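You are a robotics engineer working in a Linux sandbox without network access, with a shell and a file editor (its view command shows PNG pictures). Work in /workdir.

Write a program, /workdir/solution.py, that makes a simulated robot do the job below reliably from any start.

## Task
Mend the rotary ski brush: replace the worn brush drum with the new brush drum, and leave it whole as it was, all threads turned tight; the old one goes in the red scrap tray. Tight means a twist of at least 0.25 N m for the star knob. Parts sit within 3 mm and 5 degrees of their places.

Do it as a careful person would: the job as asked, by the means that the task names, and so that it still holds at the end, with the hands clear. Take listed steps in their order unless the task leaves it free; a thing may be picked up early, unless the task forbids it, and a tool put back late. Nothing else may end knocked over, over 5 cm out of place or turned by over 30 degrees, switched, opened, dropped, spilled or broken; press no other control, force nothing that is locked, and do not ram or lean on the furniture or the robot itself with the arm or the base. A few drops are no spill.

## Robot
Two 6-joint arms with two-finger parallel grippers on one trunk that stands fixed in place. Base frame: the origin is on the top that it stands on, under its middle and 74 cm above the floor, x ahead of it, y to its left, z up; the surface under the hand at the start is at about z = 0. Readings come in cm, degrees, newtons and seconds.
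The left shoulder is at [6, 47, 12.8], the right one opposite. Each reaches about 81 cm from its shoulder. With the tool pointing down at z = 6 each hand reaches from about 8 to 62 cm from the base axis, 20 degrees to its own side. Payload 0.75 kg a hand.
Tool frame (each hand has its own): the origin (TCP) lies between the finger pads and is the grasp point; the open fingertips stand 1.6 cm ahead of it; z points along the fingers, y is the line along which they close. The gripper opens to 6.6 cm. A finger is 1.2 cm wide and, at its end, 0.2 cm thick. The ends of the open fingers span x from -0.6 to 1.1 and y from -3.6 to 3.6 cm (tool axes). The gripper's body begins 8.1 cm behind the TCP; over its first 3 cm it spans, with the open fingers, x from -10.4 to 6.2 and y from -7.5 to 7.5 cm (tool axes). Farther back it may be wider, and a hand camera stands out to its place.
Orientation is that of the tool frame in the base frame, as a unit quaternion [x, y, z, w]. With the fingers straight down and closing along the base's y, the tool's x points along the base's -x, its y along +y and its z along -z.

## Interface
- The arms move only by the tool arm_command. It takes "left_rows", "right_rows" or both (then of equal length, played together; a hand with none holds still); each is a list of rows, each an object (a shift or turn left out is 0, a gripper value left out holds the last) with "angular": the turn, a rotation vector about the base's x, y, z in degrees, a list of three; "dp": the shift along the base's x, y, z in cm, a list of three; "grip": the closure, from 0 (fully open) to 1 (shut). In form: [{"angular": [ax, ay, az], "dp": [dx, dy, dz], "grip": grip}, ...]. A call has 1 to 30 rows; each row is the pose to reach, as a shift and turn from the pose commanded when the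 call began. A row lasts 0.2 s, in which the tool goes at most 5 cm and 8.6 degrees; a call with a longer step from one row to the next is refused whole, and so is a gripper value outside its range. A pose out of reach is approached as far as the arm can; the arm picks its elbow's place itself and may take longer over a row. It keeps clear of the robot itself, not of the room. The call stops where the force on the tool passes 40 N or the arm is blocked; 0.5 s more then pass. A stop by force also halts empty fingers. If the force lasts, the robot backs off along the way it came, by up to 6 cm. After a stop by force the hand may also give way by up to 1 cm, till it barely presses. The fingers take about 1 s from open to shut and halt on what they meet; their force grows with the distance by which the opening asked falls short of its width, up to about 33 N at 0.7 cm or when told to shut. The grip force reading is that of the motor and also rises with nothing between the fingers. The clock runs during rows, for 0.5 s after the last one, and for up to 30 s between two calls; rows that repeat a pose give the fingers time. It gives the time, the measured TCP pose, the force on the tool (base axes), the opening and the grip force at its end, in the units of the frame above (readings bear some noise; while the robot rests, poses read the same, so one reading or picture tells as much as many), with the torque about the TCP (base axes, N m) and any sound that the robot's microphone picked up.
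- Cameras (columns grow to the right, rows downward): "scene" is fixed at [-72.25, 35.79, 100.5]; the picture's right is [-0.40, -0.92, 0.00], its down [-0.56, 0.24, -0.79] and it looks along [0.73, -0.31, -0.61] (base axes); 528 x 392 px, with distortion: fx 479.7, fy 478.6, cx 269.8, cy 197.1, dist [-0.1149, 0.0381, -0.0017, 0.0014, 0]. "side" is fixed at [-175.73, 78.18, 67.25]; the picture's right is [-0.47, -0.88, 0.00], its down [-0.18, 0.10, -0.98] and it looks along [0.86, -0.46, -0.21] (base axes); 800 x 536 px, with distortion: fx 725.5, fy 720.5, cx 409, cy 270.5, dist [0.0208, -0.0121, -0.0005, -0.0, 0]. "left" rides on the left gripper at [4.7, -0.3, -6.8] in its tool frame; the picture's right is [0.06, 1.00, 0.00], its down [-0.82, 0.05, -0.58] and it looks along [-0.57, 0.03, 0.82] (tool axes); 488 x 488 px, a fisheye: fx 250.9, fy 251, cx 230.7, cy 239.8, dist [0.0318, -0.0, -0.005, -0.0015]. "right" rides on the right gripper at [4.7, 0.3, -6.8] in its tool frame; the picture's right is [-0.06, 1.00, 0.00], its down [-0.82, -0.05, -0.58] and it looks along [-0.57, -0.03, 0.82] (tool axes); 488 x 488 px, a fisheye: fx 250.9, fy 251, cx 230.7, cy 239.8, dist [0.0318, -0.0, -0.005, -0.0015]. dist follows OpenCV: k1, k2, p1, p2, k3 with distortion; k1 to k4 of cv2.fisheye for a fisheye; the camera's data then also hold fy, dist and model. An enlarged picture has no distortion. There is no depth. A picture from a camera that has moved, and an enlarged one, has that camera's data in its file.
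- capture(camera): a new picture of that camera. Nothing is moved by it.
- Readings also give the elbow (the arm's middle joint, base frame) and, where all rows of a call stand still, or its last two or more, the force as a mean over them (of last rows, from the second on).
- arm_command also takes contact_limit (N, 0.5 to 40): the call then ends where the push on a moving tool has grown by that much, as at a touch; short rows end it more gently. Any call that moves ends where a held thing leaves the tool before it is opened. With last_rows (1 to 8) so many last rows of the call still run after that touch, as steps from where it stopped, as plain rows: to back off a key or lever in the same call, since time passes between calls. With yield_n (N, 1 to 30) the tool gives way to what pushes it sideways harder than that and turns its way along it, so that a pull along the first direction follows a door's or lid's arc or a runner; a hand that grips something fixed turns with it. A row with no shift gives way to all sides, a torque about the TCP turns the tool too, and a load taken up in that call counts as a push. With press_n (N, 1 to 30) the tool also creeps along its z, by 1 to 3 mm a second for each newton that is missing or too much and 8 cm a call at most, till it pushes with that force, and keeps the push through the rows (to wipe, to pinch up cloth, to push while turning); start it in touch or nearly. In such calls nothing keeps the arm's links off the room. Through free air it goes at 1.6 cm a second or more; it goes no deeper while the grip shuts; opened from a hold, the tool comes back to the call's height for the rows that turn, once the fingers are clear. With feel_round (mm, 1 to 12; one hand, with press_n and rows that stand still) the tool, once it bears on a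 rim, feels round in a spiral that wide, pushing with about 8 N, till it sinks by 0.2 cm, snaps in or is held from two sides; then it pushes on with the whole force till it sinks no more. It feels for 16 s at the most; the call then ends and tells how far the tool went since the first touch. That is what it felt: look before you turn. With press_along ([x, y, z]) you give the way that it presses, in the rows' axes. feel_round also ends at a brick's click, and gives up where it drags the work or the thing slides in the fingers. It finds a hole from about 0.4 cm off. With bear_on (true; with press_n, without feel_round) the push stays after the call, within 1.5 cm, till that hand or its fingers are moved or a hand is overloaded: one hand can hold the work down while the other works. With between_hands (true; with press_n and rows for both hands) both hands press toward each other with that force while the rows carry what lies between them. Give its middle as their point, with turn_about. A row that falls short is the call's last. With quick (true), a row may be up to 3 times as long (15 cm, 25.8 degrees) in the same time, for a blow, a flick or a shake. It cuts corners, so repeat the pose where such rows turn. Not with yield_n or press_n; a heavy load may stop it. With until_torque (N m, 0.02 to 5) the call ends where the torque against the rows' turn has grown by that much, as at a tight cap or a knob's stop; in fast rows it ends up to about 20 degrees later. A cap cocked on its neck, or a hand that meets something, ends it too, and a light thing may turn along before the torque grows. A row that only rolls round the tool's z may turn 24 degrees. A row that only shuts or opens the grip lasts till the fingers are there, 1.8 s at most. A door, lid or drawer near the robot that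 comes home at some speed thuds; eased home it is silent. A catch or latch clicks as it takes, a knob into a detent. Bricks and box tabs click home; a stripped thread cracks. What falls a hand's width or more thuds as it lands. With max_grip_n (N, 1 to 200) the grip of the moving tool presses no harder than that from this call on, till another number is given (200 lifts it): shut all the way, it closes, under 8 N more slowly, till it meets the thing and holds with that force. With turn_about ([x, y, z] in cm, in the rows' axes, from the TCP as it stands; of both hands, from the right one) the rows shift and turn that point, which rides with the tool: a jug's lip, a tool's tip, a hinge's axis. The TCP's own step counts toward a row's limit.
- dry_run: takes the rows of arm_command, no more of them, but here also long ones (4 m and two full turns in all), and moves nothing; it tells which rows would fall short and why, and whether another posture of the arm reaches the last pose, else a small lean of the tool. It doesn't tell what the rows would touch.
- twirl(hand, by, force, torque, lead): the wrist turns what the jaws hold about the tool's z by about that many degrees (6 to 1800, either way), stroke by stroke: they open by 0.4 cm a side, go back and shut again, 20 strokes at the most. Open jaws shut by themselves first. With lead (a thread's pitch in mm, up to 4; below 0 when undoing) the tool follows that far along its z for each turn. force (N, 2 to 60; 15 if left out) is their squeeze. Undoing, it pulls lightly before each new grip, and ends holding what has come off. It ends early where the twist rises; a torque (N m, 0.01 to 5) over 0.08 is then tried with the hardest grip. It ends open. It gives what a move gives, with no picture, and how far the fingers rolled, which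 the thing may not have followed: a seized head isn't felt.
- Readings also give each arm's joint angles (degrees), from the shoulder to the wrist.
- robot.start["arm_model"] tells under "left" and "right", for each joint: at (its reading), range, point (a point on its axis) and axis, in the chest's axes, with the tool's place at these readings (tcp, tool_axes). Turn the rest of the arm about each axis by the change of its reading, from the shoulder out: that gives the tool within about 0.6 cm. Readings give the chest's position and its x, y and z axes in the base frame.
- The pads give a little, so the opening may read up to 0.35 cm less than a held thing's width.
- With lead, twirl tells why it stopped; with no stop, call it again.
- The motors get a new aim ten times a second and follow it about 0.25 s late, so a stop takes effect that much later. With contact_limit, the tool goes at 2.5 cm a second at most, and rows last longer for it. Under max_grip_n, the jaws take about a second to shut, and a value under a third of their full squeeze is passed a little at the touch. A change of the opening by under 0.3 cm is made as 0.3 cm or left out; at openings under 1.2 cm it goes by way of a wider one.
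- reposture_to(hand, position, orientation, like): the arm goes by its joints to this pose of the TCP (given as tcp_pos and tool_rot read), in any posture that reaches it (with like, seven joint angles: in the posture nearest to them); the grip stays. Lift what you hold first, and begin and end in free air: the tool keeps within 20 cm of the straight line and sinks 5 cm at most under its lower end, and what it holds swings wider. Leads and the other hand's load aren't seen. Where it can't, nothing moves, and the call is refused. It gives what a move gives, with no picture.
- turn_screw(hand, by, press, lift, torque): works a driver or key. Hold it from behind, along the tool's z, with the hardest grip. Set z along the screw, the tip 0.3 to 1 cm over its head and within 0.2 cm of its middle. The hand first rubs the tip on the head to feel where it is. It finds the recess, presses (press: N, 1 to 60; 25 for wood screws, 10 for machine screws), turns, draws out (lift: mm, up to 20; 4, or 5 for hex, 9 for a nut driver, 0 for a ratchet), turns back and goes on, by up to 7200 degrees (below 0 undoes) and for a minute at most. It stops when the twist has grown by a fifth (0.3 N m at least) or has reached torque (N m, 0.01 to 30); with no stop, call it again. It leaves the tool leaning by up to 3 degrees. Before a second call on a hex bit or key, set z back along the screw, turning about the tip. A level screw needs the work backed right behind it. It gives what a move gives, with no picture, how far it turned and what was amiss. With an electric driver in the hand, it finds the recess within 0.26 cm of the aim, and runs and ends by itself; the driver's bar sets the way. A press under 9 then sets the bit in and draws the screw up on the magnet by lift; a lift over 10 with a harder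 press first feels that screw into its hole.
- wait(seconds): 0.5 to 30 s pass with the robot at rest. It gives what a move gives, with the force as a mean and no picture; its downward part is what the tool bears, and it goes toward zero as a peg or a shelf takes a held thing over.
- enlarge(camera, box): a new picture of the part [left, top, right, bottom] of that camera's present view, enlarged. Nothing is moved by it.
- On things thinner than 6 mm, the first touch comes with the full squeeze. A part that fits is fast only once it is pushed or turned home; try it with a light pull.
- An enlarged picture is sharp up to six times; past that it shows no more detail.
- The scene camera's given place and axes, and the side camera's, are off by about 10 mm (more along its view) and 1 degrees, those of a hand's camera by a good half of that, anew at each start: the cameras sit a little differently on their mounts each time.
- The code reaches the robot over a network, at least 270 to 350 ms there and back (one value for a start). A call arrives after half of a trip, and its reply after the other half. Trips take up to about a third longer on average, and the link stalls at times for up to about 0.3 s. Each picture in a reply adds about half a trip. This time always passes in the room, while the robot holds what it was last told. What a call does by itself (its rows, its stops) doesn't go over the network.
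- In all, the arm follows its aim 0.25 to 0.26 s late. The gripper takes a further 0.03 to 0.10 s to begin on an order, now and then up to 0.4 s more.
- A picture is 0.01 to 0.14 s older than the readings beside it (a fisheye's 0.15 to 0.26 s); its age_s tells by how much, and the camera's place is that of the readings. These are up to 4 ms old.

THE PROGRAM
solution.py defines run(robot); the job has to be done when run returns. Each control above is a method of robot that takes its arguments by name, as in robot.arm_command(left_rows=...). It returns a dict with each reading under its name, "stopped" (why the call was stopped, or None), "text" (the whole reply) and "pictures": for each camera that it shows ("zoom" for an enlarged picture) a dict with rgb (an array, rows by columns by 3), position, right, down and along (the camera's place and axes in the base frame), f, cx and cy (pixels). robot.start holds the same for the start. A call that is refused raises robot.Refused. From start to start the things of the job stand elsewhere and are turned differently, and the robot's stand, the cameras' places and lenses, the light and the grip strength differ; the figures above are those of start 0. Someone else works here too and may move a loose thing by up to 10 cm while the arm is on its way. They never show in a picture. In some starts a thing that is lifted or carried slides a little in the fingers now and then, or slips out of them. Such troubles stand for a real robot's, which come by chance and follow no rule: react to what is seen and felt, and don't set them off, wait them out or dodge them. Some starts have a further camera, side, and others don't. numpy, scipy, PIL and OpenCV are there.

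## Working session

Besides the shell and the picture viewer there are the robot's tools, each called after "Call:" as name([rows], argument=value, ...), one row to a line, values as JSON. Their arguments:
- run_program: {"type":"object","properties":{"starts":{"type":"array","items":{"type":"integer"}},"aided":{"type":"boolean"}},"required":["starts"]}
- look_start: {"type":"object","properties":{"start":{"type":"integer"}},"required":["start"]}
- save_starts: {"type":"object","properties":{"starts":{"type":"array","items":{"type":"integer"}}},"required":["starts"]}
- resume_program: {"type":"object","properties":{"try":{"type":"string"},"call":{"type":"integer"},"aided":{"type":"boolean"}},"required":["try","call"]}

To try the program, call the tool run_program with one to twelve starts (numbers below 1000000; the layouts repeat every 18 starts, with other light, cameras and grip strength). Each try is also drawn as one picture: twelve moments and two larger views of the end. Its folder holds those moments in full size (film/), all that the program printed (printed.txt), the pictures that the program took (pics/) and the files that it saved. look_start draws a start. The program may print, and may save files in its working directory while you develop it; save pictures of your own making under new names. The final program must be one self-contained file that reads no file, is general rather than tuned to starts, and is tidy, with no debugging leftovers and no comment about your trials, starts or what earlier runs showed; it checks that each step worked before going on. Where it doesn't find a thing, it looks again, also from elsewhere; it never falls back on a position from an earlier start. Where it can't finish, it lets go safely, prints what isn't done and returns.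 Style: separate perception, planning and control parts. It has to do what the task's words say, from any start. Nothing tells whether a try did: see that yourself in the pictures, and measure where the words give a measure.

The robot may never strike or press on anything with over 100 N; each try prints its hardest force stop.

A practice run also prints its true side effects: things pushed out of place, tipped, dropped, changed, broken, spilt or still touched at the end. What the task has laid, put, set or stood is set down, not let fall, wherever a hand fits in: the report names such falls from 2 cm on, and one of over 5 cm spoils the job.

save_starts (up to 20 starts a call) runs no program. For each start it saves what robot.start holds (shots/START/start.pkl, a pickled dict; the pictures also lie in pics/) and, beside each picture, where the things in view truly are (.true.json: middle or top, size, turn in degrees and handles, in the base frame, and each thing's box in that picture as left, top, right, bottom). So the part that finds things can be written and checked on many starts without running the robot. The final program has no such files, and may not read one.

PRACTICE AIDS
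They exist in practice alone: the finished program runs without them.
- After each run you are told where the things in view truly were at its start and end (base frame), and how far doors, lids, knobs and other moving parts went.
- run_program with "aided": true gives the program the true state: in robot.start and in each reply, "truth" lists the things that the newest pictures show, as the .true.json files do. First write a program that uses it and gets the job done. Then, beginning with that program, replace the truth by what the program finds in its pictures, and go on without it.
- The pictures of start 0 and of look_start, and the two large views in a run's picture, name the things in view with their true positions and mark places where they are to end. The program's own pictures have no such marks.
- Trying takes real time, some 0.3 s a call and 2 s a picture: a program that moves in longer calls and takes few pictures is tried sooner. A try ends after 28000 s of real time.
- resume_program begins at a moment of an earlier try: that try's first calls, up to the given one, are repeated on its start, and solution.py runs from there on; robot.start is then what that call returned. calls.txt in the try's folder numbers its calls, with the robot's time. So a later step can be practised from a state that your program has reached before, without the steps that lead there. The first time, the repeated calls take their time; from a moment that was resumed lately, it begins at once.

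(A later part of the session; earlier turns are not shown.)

View /workdir/tmp/m.png

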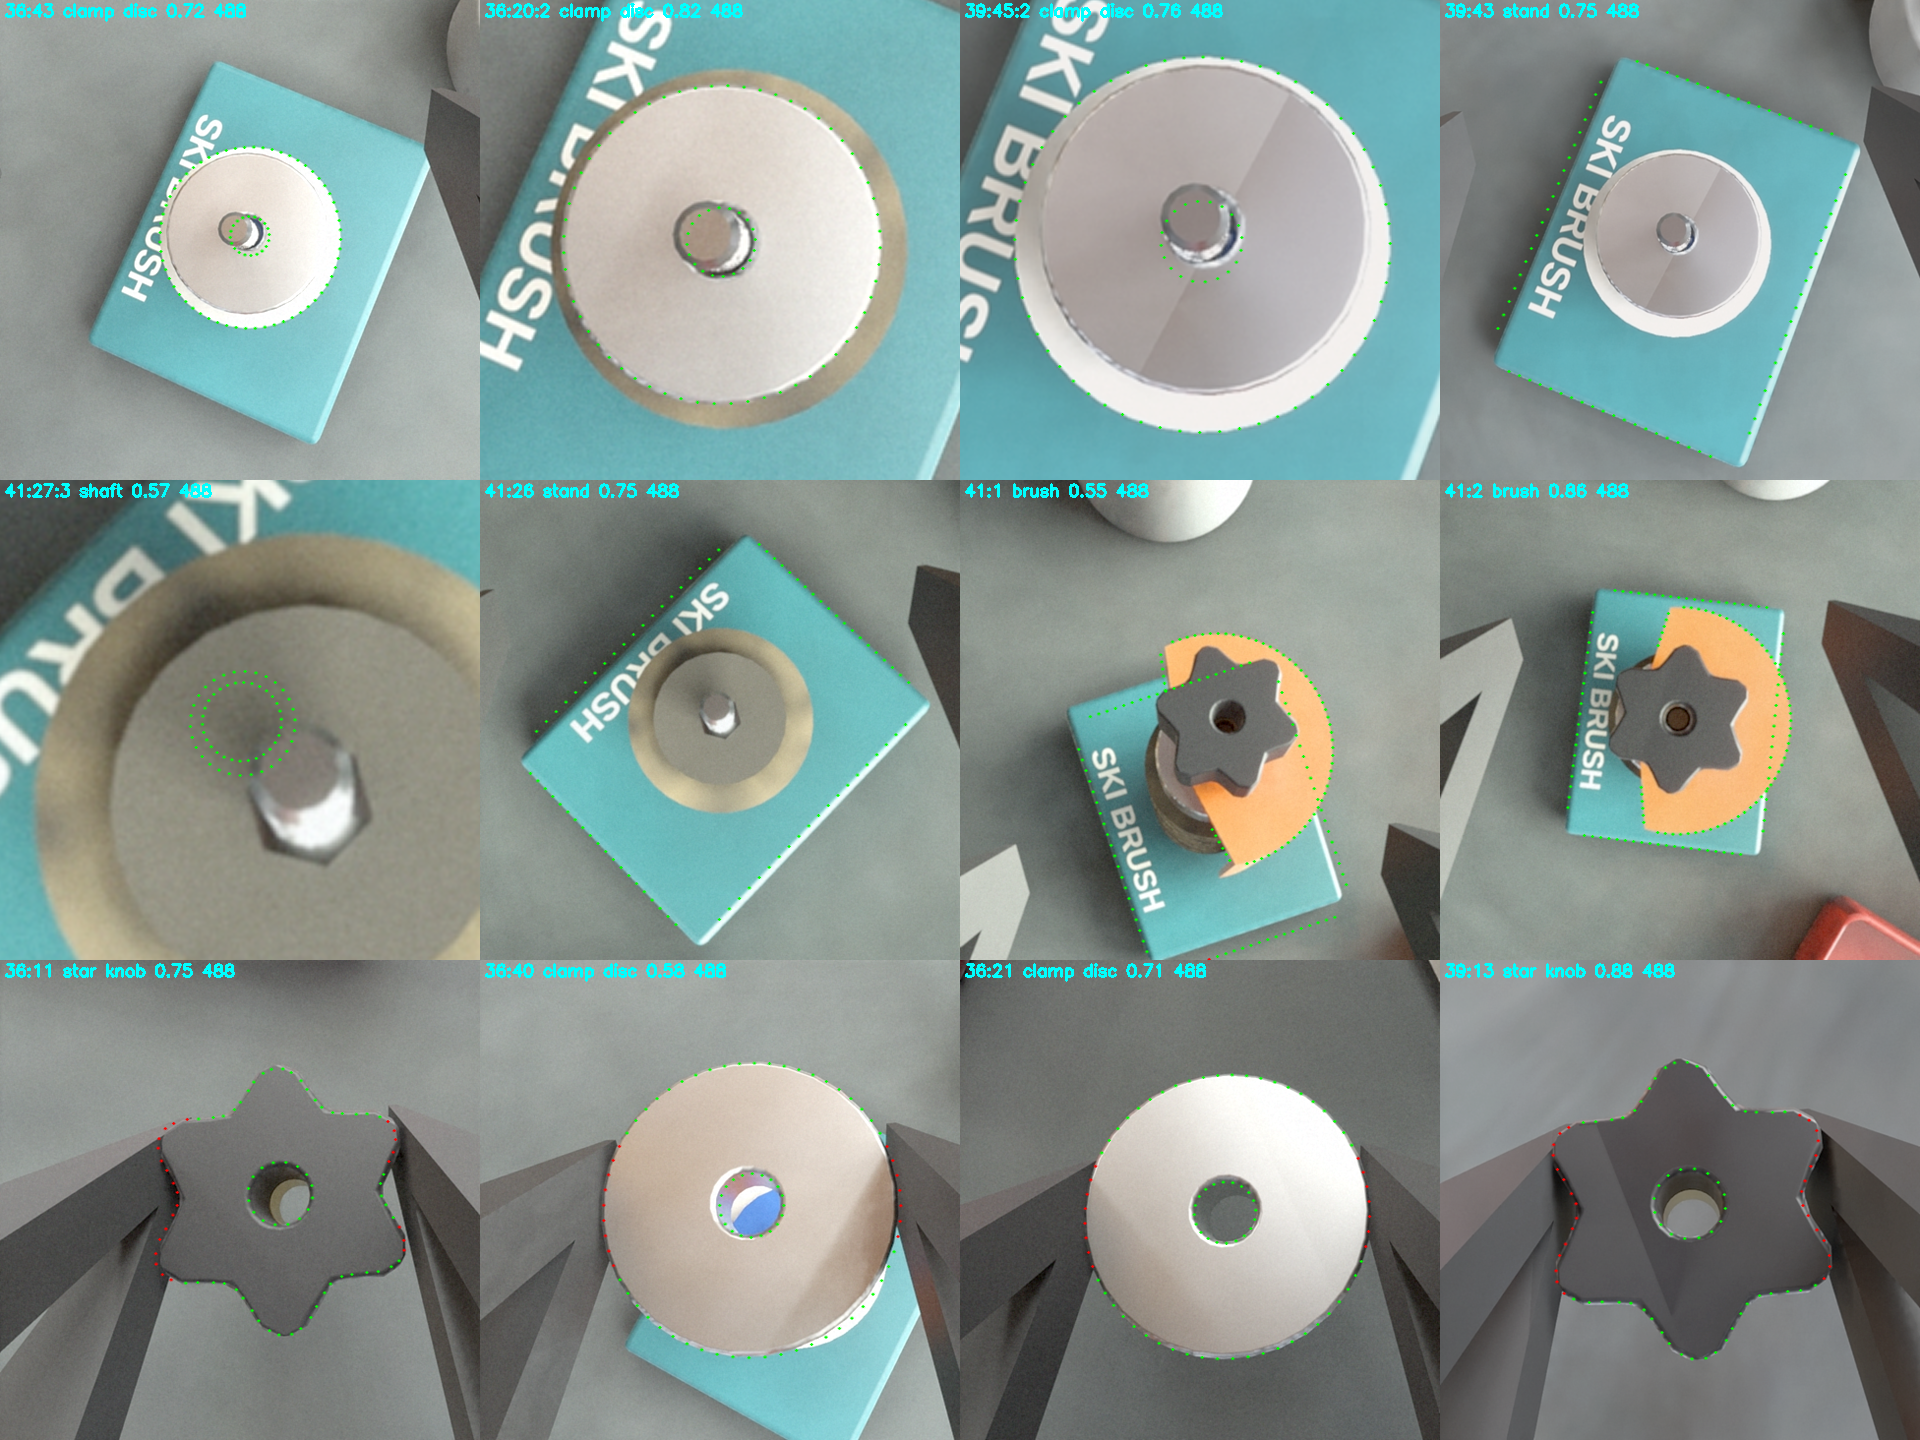

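```bash
cd /workdir; wc -l src/*.py dev/*.py; cat src/00* src/10_geometry.py src/20_vision.py 2>/dev/null
```

```text
   165 src/10_geometry.py
   217 src/20_vision.py
    89 src/30_shapes.py
   127 src/35_finding.py
   202 src/50_arm.py
    34 src/55_calib.py
   202 src/60_planning.py
   510 src/70_job.py
    78 dev/base.py
   105 dev/dbg.py
    19 dev/e1.py
    17 dev/e10.py
    24 dev/e11.py
    13 dev/e12.py
    31 dev/e13.py
    37 dev/e14.py
     8 dev/e15.py
    47 dev/e16.py
    28 dev/e17.py
    13 dev/e18.py
    19 dev/e19.py
    21 dev/e2.py
    61 dev/e20.py
    18 dev/e21.py
    23 dev/e3.py
    19 dev/e4.py
    26 dev/e5.py
    22 dev/e6.py
    23 dev/e7.py
    31 dev/e8.py
    16 dev/e9.py
    44 dev/fingers.py
    18 dev/fingers2.py
    26 dev/fingers3.py
    15 dev/fr.py
    27 dev/fr2.py
    34 dev/geom.py
    46 dev/geom2.py
    35 dev/kin.py
    24 dev/lib.py
     1 dev/main.py
    12 dev/mont.py
    12 dev/plot.py
    12 dev/show.py
    10 dev/t1.py
    30 dev/t2.py
    12 dev/t3.py
     6 dev/t4.py
    19 dev/t5.py
    23 dev/t6.py
    11 dev/t7.py
    15 dev/top.py
    75 dev/vis.py
  2752 total
import itertools
from dataclasses import dataclass

import cv2
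import numpy as np
from scipy.ndimage import distance_transform_edt, map_coordinates
from scipy.optimize import least_squares
from scipy.spatial.transform import Rotation


class Mishap(Exception):
    """A step did not work. It may be tried again."""


# =============================================================================
# Geometry (cm and degrees; a pose is a 4 x 4 matrix)
# =============================================================================

UP = np.array([0.0, 0.0, 1.0])


def rotation(vector):
    return Rotation.from_rotvec(vector, degrees=True).as_matrix()


def turn_of(matrix):
    return Rotation.from_matrix(matrix[:3, :3]).as_rotvec(degrees=True)


def pose(position=(0, 0, 0), axes=None):
    result = np.eye(4)
    result[:3, 3] = position
    if axes is not None:
        result[:3, :3] = axes
    return result


def upright(position, yaw=0.0):
    return pose(position, rotation(yaw * UP))


def nudge(six):
    """The pose of a shift (first three values) and a turn (last three)."""
    return pose(six[:3], rotation(six[3:]))


def gap(target, origin):
    """The shift and turn, in base axes, that lead from origin to target."""
    return np.r_[target[:3, 3] - origin[:3, 3], turn_of(target[:3, :3] @ origin[:3, :3].T)]


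def moved(origin, shift=(0, 0, 0), turn=(0, 0, 0)):
    return pose(origin[:3, 3] + shift, rotation(turn) @ origin[:3, :3])


def swung(origin, pivot, angle):
    """A pose after a turn about the vertical through pivot."""
    return upright(pivot, angle) @ pose(-np.asarray(pivot)) @ origin


def at_height(transform, height):
    return moved(transform, (height - transform[2, 3]) * UP)


def apart(first, second):
    """How far two poses are from each other, seen from above."""
    return np.linalg.norm(first[:2, 3] - second[:2, 3])


def apply(transform, points):
    return np.asarray(points, float) @ transform[:3, :3].T + transform[:3, 3]


def inverse(transform):
    return np.linalg.inv(transform)


def yaw_of(transform):
    return yaw_toward(transform[:3, 0])


def yaw_toward(direction):
    return np.degrees(np.arctan2(direction[1], direction[0]))


def tilt_of(transform):
    return np.degrees(np.arccos(np.clip(transform[2, 2], -1, 1)))


def wrap(angle, period=360.0):
    return (angle + period / 2) % period - period / 2


def heading(azimuth):
    return np.array([np.cos(np.radians(azimuth)), np.sin(np.radians(azimuth)), 0.0])


def leaning(azimuth, lean):
    """Tool axes with the wrist toward azimuth, the jaws level and the camera on top."""
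    return rotation(azimuth * UP) @ rotation([0, lean + 180, 0])


def line(origin, target, step=2.5, turn_step=7.0):
    """Poses on the straight way from origin (left out) to target."""
    way = gap(target, origin)
    count = int(np.ceil(max(np.linalg.norm(way[:3]) / step, np.linalg.norm(way[3:]) / turn_step, 1)))
    return [moved(origin, way[:3] * k / count, way[3:] * k / count) for k in range(1, count + 1)]


class Kinematics:
    """The right arm's chain, from the model that the robot gives."""

    def __init__(self, start):
        model = start["arm_model"]["right"]
        chest = np.array(start["chest position"])
        self.live = [k for k, axis in enumerate(model["axis"]) if any(axis)]
        self.zero = np.array(model["at"])[self.live]
        self.range = np.array(model["range"])[self.live]
        self.axes = np.array(model["axis"])[self.live]
        self.axes /= np.linalg.norm(self.axes, axis=1, keepdims=True)
        self.points = np.array(model["point"])[self.live] + chest
        tool_axes = Rotation.from_matrix(np.array(model["tool_axes"]).T).as_matrix()
        self.tool = pose(np.array(model["tcp"]) + chest, tool_axes)

    def chain(self, joints):
        """The tool's pose, and each joint's axis and point."""
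        link = np.eye(4)
        axes, points = [], []
        turns = rotation(self.axes * (joints - self.zero)[:, None])
        for axis, point, turn in zip(self.axes, self.points, turns):
            axes.append(link[:3, :3] @ axis)
            points.append(link[:3, :3] @ point + link[:3, 3])
            link = link @ pose(point - turn @ point, turn)
        return link @ self.tool, np.array(axes), np.array(points)

    def forward(self, joints):
        return self.chain(joints)[0]

    def jacobian(self, joints):
        tool, axes, points = self.chain(joints)
        return tool, np.vstack([np.radians(np.cross(axes, tool[:3, 3] - points)).T, axes.T])

    def solve(self, target, joints):
        """The joint angles near the given ones that reach target, or None."""
        joints = np.array(joints, float)
        for _ in range(30):
            tool, jacobian = self.jacobian(joints)
            error = gap(target, tool)
            if np.abs(error).max() < 1e-3:
                return joints
            step = np.linalg.solve(jacobian.T @ jacobian + 1e-6 * np.eye(6), jacobian.T @ error)
            joints += step * min(1.0, 25.0 / np.abs(step).max())
        return None

    def posture(self, target):
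        """The joint angles that reach target with the elbow up and the wrist bent down, or None."""
        wrist = apply(target @ inverse(self.tool), self.points[4]) - self.points[0]
        joints = np.array([yaw_toward(wrist), 0, 90, 0, 90, 0])
        straight = self.forward(joints)
        tilt = Rotation.align_vectors([target[:3, 2]], [straight[:3, 2]])[0].as_matrix()
        joints[5] = yaw_of((tilt @ straight[:3, :3]).T @ target[:3, :3]) * np.sign(self.axes[5] @ self.tool[:3, 2])
        joints = self.solve(target, joints)
        return None if joints is None else wrap(joints)


# =============================================================================
# Perception: pictures and the fitting of outlines to them
# =============================================================================

class View:
    """A picture with its lens and the pose of its camera."""

    def __init__(self, picture, camera=None):
        self.picture = picture
        self.rgb = picture["rgb"]
        axes = np.array([picture["right"], picture["down"], picture["along"]]).T
        self.stated = pose(picture["position"], Rotation.from_matrix(axes).as_matrix())
        self.camera = self.stated if camera is None else camera
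        self.tone = cv2.GaussianBlur(np.log(self.rgb.astype(np.float32) + 12), (0, 0), 0.9)
        self.hidden = np.zeros(self.rgb.shape[:2], bool)

    def pixels(self, points):
        """Where points, given in the camera's own axes, fall in the picture."""
        lens = self.picture
        x, y, z = np.moveaxis(points, -1, 0)
        if lens.get("model") == "fisheye":
            radius = np.hypot(x, y) + 1e-9
            angle = np.minimum(np.arctan2(radius, z), 1.45)
            scale = angle * np.polyval([*lens["dist"][::-1], 1], angle ** 2) / radius
            x, y = x * scale, y * scale
        else:
            x, y = x / np.maximum(z, 1e-3), y / np.maximum(z, 1e-3)
            if lens.get("model") == "radial":
                k1, k2, p1, p2, k3 = lens["dist"]
                r2 = np.minimum(x * x + y * y, 1.5)
                gain = np.polyval([k3, k2, k1, 1], r2)
                x, y = (x * gain + 2 * p1 * x * y + p2 * (r2 + 2 * x * x),
                        y * gain + 2 * p2 * x * y + p1 * (r2 + 2 * y * y))
        return np.stack([lens["f"] * x + lens["cx"], lens.get("fy", lens["f"]) * y + lens["cy"]], -1)

    def project(self, points):
        return self.pixels(apply(inverse(self.camera), points))

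    def shows(self, pixels, margin=2):
        size = np.array(self.rgb.shape[1::-1])
        return ((pixels > margin) & (pixels < size - 1 - margin)).all(-1) & ~self.hidden[self.index(pixels)]

    def hide(self, corners):
        """Marks what lies behind the convex body with these corners as not shown."""
        edges = np.concatenate([np.linspace(a, b, 6) for a, b in itertools.combinations(corners, 2)])
        mask = np.zeros(self.hidden.shape, np.uint8)
        cv2.fillConvexPoly(mask, cv2.convexHull(np.clip(self.project(edges), -1e4, 1e4).astype(np.int32)), 1)
        self.hidden |= cv2.dilate(mask, np.ones((13, 13), np.uint8)) > 0

    def scale(self, point):
        """Pixels to the centimetre at a point."""
        return self.picture["f"] / np.linalg.norm(point - self.camera[:3, 3])

    def index(self, pixels):
        column, row = np.moveaxis(np.clip(np.rint(pixels), 0, np.array(self.rgb.shape[1::-1]) - 1), -1, 0).astype(int)
        return row, column

    def within(self, mask, points):
        pixels = self.project(points)
        return self.shows(pixels) & mask[self.index(pixels)]

    def trace(self, points, ahead):
        """An outline's pixels, and there its unit directions along and outward."""
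        pixels = self.project(points)
        along = self.project(ahead) - pixels
        along /= np.linalg.norm(along, axis=-1, keepdims=True) + 1e-12
        return pixels, along, np.stack([-along[..., 1], along[..., 0]], -1)

    def edges(self, outline, reach):
        """The strongest edge within reach pixels across each point of an outline."""
        pixels, along, outward = self.trace(outline.points, outline.ahead)
        steps = np.arange(-reach - 1, reach + 1.01, 0.5)
        across = pixels[:, None] + steps[None, :, None] * outward[:, None]
        profile = sum(sample(self.tone, across + side * along[:, None]) for side in (-1.5, 0, 1.5)) / 3
        slope, steps = profile[:, 2:] - profile[:, :-2], steps[1:-1]
        strength = np.where(outline.contrast.any(1)[:, None],
                            np.einsum("nsc,nc->ns", slope, outline.contrast),
                            np.linalg.norm(slope, axis=2))
        middle = strength[:, 1:-1]
        peaks = middle * (middle >= strength[:, 2:]) * (middle > strength[:, :-2])
        peaks = peaks * np.exp(-0.5 * (steps[1:-1] / reach) ** 2)
        best = peaks.argmax(1) + 1
        before, at, after = (strength[np.arange(len(best)), best + k] for k in (-1, 0, 1))
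        offset = steps[best] + 0.25 * np.clip((before - after) / (before - 2 * at + after - 1e-9), -1, 1)
        weight = (peaks.max(1) > 0.015) * self.shows(pixels) * np.clip(at / 0.06, 0, 1)
        return pixels + offset[:, None] * outward, outward, weight

    def match(self, outline, points, ahead, blur):
        """How well the picture's gradients follow each of many placings of an outline."""
        tone = cv2.GaussianBlur(self.tone, (0, 0), blur)
        dx, dy = (cv2.Sobel(tone, cv2.CV_32F, k, 1 - k) * blur / 8 for k in (1, 0))
        pixels, _, outward = self.trace(points, ahead)
        row, column = self.index(pixels)
        score = np.zeros(points.shape[:2], np.float32)
        for contrast in np.unique(outline.contrast, axis=0):
            some = (outline.contrast == contrast).all(1)
            nx, ny, at = outward[:, some, 0], outward[:, some, 1], (row[:, some], column[:, some])
            if contrast.any():
                gx, gy = dx @ contrast, dy @ contrast
                size = np.sqrt(gx * gx + gy * gy + (0.08 if is_hue(contrast) else 0.02) ** 2)
                score[:, some] = (gx / size)[at] * nx + (gy / size)[at] * ny
            else:
                xx, xy, yy = (dx * dx).mean(2), (dx * dy).mean(2), (dy * dy).mean(2)
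                size = xx + yy + 0.01 ** 2
                score[:, some] = ((xx - yy) / size)[at] * (nx * nx - ny * ny) + (4 * xy / size)[at] * nx * ny
        return mean_of_shown(score, self.shows(pixels))


def mean_of_shown(values, shown):
    return (values * shown).sum(-1) / np.maximum(shown.sum(-1), 0.45 * shown.shape[-1])


def sample(image, pixels):
    pixels = pixels.astype(np.float32)
    return cv2.remap(image, pixels[..., 0], pixels[..., 1], cv2.INTER_LINEAR, borderMode=cv2.BORDER_REPLICATE)


@dataclass
class Outline:
    """Points on edges, a point just ahead of each, and the change of log colour outward (0: any)."""
    points: np.ndarray
    ahead: np.ndarray
    contrast: np.ndarray

    def __add__(self, other):
        return Outline(*(np.concatenate([a, b]) for a, b in zip(vars(self).values(), vars(other).values())))

    def __getitem__(self, some):
        return Outline(self.points[some], self.ahead[some], self.contrast[some])

    def at(self, transform):
        return Outline(apply(transform, self.points), apply(transform, self.ahead), self.contrast)


ANY = (0, 0, 0)
TEAL = (1, -0.5, -0.5)
ORANGE = (-1, 0.3, 0.7)
BLUE = (0.8, 0.2, -1)
RED = (-1, 0.5, 0.5)
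DARK = (0.33, 0.33, 0.33)
LIGHT = (-0.33, -0.33, -0.33)


def is_hue(contrast):
    return np.any(contrast) and abs(np.sum(contrast)) < 0.1


def polyline(corners, count, contrast=ANY, closed=False):
    corners = np.array(corners, float)
    first, second = (corners, np.roll(corners, -1, 0)) if closed else (corners[:-1], corners[1:])
    share = (0.08 + 0.84 * (np.arange(count) + 0.5) / count)[:, None]
    points, ahead = ((first[:, None] + (share + lead) * (second - first)[:, None]).reshape(-1, 3) for lead in (0, 1e-3))
    return Outline(points, ahead, np.tile(np.array(contrast, float), (len(points), 1)))


def circle(radius, height, count, contrast=ANY, span=(0, 360)):
    angles = span[0] + (np.arange(count) + 0.5) / count * (span[1] - span[0])
    points, ahead = (np.array([radius * heading(a + lead) + height * UP for a in angles]) for lead in (0, 0.05))
    return Outline(points, ahead, np.tile(np.array(contrast, float), (count, 1)))


def rectangle(length, width, height, count, contrast=ANY):
    corners = [(x * length / 2, y * width / 2, height) for x, y in ((1, -1), (1, 1), (-1, 1), (-1, -1))]
    return polyline(corners, count, contrast, closed=True)


def fit_edges(view, shape, spread, reaches):
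    """Adjusts the values that shape(values) takes, from zero and about as far as spread,
    till its outline lies on edges. Gives them, and the share of the outline that does."""
    stiffness = 1 / np.array(spread, float) ** 2
    values = np.zeros(len(spread))
    for reach in reaches:
        found, outward, strength = view.edges(shape(values), reach)

        def misses(trial):
            return ((view.project(shape(trial).points) - found) * outward).sum(1)

        miss = misses(values)
        slopes = np.stack([(misses(values + 1e-3 * unit) - miss) / 1e-3 for unit in np.eye(len(values))], 1)
        step = np.zeros(len(values))
        for scale in max(0.5, reach / 4) * np.array([3, 2, 1, 1, 1, 1]):
            weight = strength / (1 + ((miss + slopes @ step) / scale) ** 2) ** 1.5
            step = -np.linalg.solve(slopes.T @ (slopes * weight[:, None]) + np.diag(stiffness),
                                    slopes.T @ (weight * miss) + stiffness * values)
        values = values + step
    hits = (np.abs(misses(values)) < 1.2) & (strength > 0)
    return values, float(mean_of_shown(hits, view.shows(view.project(shape(values).points))))


def fit_pose(view, outline, guess, spread, reaches=(8, 5, 3, 2), pivot=(0, 0, 0)):
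    """The pose near guess at which an outline lies on edges, and the share of it that does."""
    centre = guess @ pose(pivot)

    def placed(values):
        return moved(centre, values[:3], values[3:]) @ pose(-np.array(pivot))

    values, share = fit_edges(view, lambda values: outline.at(placed(values)), spread, reaches)
    return placed(values), share


def search_pose(view, outline, guess, shifts, yaws=(0,), blur=2.0, count=70):
    """The best of all the given shifts and yaws of an outline about guess, and its score."""
    outline = outline[::max(1, len(outline.points) // count)]
    turned = [outline.at(moved(guess, turn=yaw * UP)) for yaw in yaws]
    points, ahead = (np.concatenate([getattr(o, part)[None] + shifts[:, None] for o in turned]).astype(np.float32)
                     for part in ("points", "ahead"))
    scores = view.match(outline, points, points + 30 * (ahead - points), blur)
    yaw, shift = divmod(int(scores.argmax()), len(shifts))
    return moved(guess, shifts[shift], yaws[yaw] * UP), float(scores.max())


def grid(*axes):
    """All the combinations of offsets; each axis is given as (extent, step)."""
    spans = [np.arange(-round(extent / step), round(extent / step) + 1) * step for extent, step in axes]
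    return np.array(list(itertools.product(*spans)))
```

```bash
cd /workdir; cat src/30_shapes.py src/35_finding.py
```

```text
# =============================================================================
# Perception: the shapes of the fingers and of the parts
# =============================================================================

FINGER_EDGES = (                                     # in tool axes, y counted from the fingertip
    ((0.739, 0.007, 1.6), (-0.255, -0.013, 1.6), 6),
    ((-0.255, -0.013, 1.6), (-2.076, 0.509, -3.42), 16),
    ((0.742, 0.173, 1.6), (1.604, 2.069, -2.62), 14),
    ((0.739, 0.007, 1.6), (1.861, 0.604, -4.02), 10),
    ((0.037, 0.201, -0.32), (-1.224, 0.553, -3.92), 6),
    ((0.142, 0.209, -0.32), (1.081, 0.616, -4.62), 6),
)
FINGER_CORNERS = ((0.74, 0, 1.6), (-0.26, 0, 1.6), (-3, 0.7, -6), (-3, 4, -6), (1.9, 2.1, -2.6), (2.6, 3.5, -5.5))


def finger_outline(opening):
    edges = [polyline([a, b], count) for a, b, count in FINGER_EDGES]
    finger = sum(edges[1:], edges[0]).at(pose([0, opening / 2, 0]))
    return finger + finger.at(np.diag([1, -1, 1, 1]))


def star_outline(height):
    lobe = ((0, 2.037), (9.2, 1.908), (18.25, 1.625), (30, 1.454), (41.75, 1.625), (50.8, 1.908))
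    corners = [radius * heading(60 * k + angle) + height * UP for k in range(6) for angle, radius in lobe]
    return polyline(corners, 2, closed=True)


def guard_outline(height):
    return (circle(3.9, height, 50, ORANGE, (-5, 185))
            + polyline([(-3.86, -0.675, height), (-2.2, -0.995, height)], 6, ORANGE)
            + polyline([(2.2, -0.995, height), (3.86, -0.675, height)], 6, ORANGE))


def hexagon(radius, height, contrast):
    return polyline([radius * heading(60 * k) + height * UP for k in range(6)], 4, contrast, closed=True)


@dataclass(frozen=True, eq=False)
class Thing:
    """What is known of a thing beforehand. Its origin is the middle of its foot."""
    name: str
    outline: Outline        # its edges as seen from above
    face: float             # the height of most of those
    period: float           # the turn after which it looks the same; 0 for a round thing
    size: tuple             # half length, half width, rounding, height

    @property
    def radius(self):
        return np.hypot(*self.size[:2]) + self.size[2]

    def rim(self, height):
        return np.array([self.radius * heading(azimuth) + height * UP for azimuth in range(0, 360, 30)])


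@dataclass(frozen=True, eq=False)
class Part(Thing):
    """A thing that sits on the stand's shaft."""
    seat: float             # the height of its foot there
    width: float            # what the jaws read when they hold it
    grasp: float            # how far over its foot the TCP then is
    setback: float = 0      # and how far back from its axis
    bore: float = 0         # how far over its foot its bore begins
    key: float = 0          # the turn from one way that it fits to the next; 0 if any will do
    flats: float = 0        # the turn from one way to grip it to the next; 0 if any will do


ROBOT_BLOCKS = [(upright((0, 0, 0)), (0, 0, 5.5, 60)),              # the trunk
                (upright((6, -47, 0)), (0, 0, 10, 3)),              # the arm's foot
                (upright((6, -47, 0)), (0, 0, 6, 20))]
SHAFT_TIP = 13.2
TRAY_FLOOR = 0.4
PLATE = rectangle(14, 11, 1.26, 20, TEAL)

STAND = Thing("stand", PLATE, 1.26, 360, (7, 5.5, 0, 1.3))
WHOLE_BRUSH = Thing("brush", PLATE + guard_outline(11.28), 1.26, 360, STAND.size)
SHAFT = Thing("shaft", circle(0.3, SHAFT_TIP, 30) + circle(0.4, SHAFT_TIP - 0.1, 30), SHAFT_TIP, 0, (0, 0, 0.8, SHAFT_TIP))
TRAY = Thing("scrap tray", rectangle(14, 12, 3, 16, RED), 3, 180, (7, 6, 0, 3))
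KNOB = Part("star knob", star_outline(2.22) + circle(0.47, 2.3, 16), 2.22, 60, (0, 0, 2.1, 2.3),
            seat=12.4, width=3.55, grasp=1.7, flats=60)
GUARD = Part("dust guard", guard_outline(8.08) + circle(0.445, 9.2, 16), 8.08, 360, (0, 0, 3.9, 9.2),
             seat=3.2, width=2.18, grasp=9.6, setback=0.85, bore=7.8, key=360)
DISC = Part("clamp disc", circle(2.18, 1.19, 60, LIGHT) + circle(0.47, 1.2, 20, DARK), 1.2, 0, (0, 0, 2.2, 1.2),
            seat=9.8, width=4.28, grasp=1.55, setback=0.6)
WORN_DRUM = Part("worn drum", circle(1.87, 7, 48) + hexagon(0.62, 7, DARK), 7, 60, (0, 0, 2.7, 7),
                 seat=2.8, width=5.22, grasp=5.5)
NEW_DRUM = Part("new drum", circle(1.87, 7, 48, BLUE) + hexagon(0.62, 7, DARK), 7, 60, (0, 0, 2.7, 7),
                seat=2.8, width=5.18, grasp=5.5, key=60)


# =============================================================================
# Perception: finding things, and the bare top between them
# =============================================================================

MAP_CORNER = np.array([-15.0, -90.0])
MAP_SIZE = (95, 120)            # cells of 1 cm
CLUTTER_HEIGHT = 28.0           # what is neither bare top nor a known thing is taken to be this tall


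def bare_pixels(view):
    """The pixels that show the bare top: the largest region without edges."""
    tone = cv2.GaussianBlur(view.tone, (0, 0), 1.0)
    slope = np.hypot(*(cv2.Sobel(tone, cv2.CV_32F, k, 1 - k) / 8 for k in (0, 1))).max(2)
    light = view.rgb.max(2)
    smooth = (slope < max(0.02, 4.5 * np.percentile(slope[light > 25], 25))) & ~view.hidden & (light > 12)
    smooth = cv2.morphologyEx(smooth.astype(np.uint8), cv2.MORPH_OPEN, np.ones((5, 5), np.uint8))
    _, labels, stats, _ = cv2.connectedComponentsWithStats(smooth, connectivity=4)
    return labels == 1 + stats[1:, cv2.CC_STAT_AREA].argmax()


def likely_pixels(view, thing):
    """The pixels where the middle of the thing may be: off the bare top, and by its hue if it has one."""
    bare, contrast = bare_pixels(view), thing.outline.contrast[0]
    if not is_hue(contrast):
        return ~bare
    hue = view.tone @ np.float32(contrast)
    return ~bare & (distance_transform_edt(hue > np.median(hue[bare]) - 0.3) < 4 * max(thing.size[:3]))


def block_distance(points, place, size):
    """How far points are from an upright block with rounded corners."""
    local = apply(inverse(place), points)
    beyond = np.abs(local[..., :2]) - size[:2]
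    aside = np.linalg.norm(np.maximum(beyond, 0), axis=-1) + np.minimum(beyond.max(-1), 0) - size[2]
    return column_distance(aside, local[..., 2] - size[3])


def column_distance(aside, above):
    return np.hypot(np.maximum(aside, 0), np.maximum(above, 0)) + np.minimum(np.maximum(aside, above), 0)


def signed_distance(mask):
    return distance_transform_edt(~mask) - distance_transform_edt(mask)


def look_up(field, points):
    return map_coordinates(field, np.moveaxis(points[..., :2] - MAP_CORNER, -1, 0), order=1, mode="nearest")


class Table:
    """Where the known things are, and a map of what else takes up room."""

    def __init__(self):
        self.places = {}                                    # of what stands on the top
        self.stack = [WORN_DRUM, DISC, GUARD, KNOB]         # what sits on the shaft, from below
        self.cells = np.dstack([np.moveaxis(np.indices(MAP_SIZE), 0, -1) + MAP_CORNER, np.zeros(MAP_SIZE)])
        self.bare = np.zeros(MAP_SIZE, bool)
        self.clutter = np.full(MAP_SIZE, 99.0)

    def seat(self, part):
        return at_height(self.places[STAND], part.seat)

    def blocks(self, ignore=()):
        blocks = ROBOT_BLOCKS + [(place, thing.size) for thing, place in self.places.items() if thing not in ignore]
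        if STAND in self.places and STAND not in ignore:
            blocks += [(self.places[STAND], SHAFT.size)] + [(self.seat(part), part.size) for part in self.stack]
        return blocks

    def distance(self, points, ignore=()):
        """How far points are from all that stands on the top."""
        clutter = column_distance(look_up(self.clutter, points), points[..., 2] - CLUTTER_HEIGHT)
        return np.min([clutter] + [block_distance(points, *block) for block in self.blocks(ignore)], 0)

    def map_bare(self, views):
        self.bare = np.any([view.within(bare_pixels(view), self.cells) for view in views], 0)

    def map_clutter(self):
        known = np.any([block_distance(self.cells + 0.5 * UP, *block) < 3.5 for block in self.blocks()], 0)
        cores = signed_distance(~self.bare & ~known) < -3.5
        self.clutter = signed_distance(cores) - 3.0

    def spots(self, view, thing, step):
        """Points on the top, this far apart, where the picture allows that the thing stands."""
        points = grid((47, step), (60, step), (0, 1)) + np.r_[MAP_CORNER + np.array(MAP_SIZE) / 2, 0]
        points = points[look_up(signed_distance(self.bare), points) < 1.5 + max(thing.size[:3])]
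        for other, place in self.places.items():
            if other is not thing and isinstance(other, Part):
                points = points[np.linalg.norm(points[:, :2] - place[:2, 3], axis=1) > other.radius]
        return points[view.within(likely_pixels(view, thing), points + thing.face * UP)]


def find_thing(thing, views, table):
    """The thing's pose, as the wide pictures agree on it, or None."""
    step = np.clip(max(thing.size[:3]) / 4.5, 0.5, 1.0)
    yaws = np.arange(0, thing.period or 10, 10)
    near = grid((1.5, 0.25), (1.5, 0.25), (0, 1))
    sightings = []
    for first in views:
        spots = table.spots(first, thing, step)
        if len(spots):
            guess, _ = search_pose(first, thing.outline, np.eye(4), spots, yaws, blur=3 * step, count=28)
            checks = [search_pose(view, thing.outline, guess, near, (-5, 0, 5), blur=1.2) for view in views]
            best = int(np.argmax([score for _, score in checks]))
            sightings.append((sum(max(score, 0) ** 3 for _, score in checks), *checks[best], views[best]))
    if not sightings:
        return None
    _, guess, score, view = max(sightings, key=lambda sighting: sighting[0])
    place, _ = fit_pose(view, thing.outline, guess, (1, 1, 0.01, 0.01, 0.01, 10), (4, 3, 2))
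    return upright(place[:3, 3], yaw_of(place)) if score > 0.35 else None


def sight(view, thing, guess, reach, rise=0.0, turn=30.0, tilt=0.0):
    """The pose of a thing in a close picture, or None. It is sought within reach of guess sideways,
    within rise up and down, and turned and tilted by about so many degrees."""
    face = thing.face * UP
    step = max(reach / 14, 0.05)
    turn = min(turn, thing.period / 2)
    shifts = grid((reach, step), (reach, step), (rise, 0.4))
    blur = max(1.5, 0.5 * step * view.scale(apply(guess, face)))
    rough, _ = search_pose(view, thing.outline, guess, shifts, grid((turn, 6))[:, 0], blur, count=45)
    spread = np.array([1, 1, rise, tilt, tilt, turn]) + 0.005
    found, share = fit_pose(view, thing.outline, rough, spread, (12, 8, 5, 3, 2), face)
    if share < 0.5:
        return None
    return found if tilt else upright(apply(found, face) - face, yaw_of(found))
```

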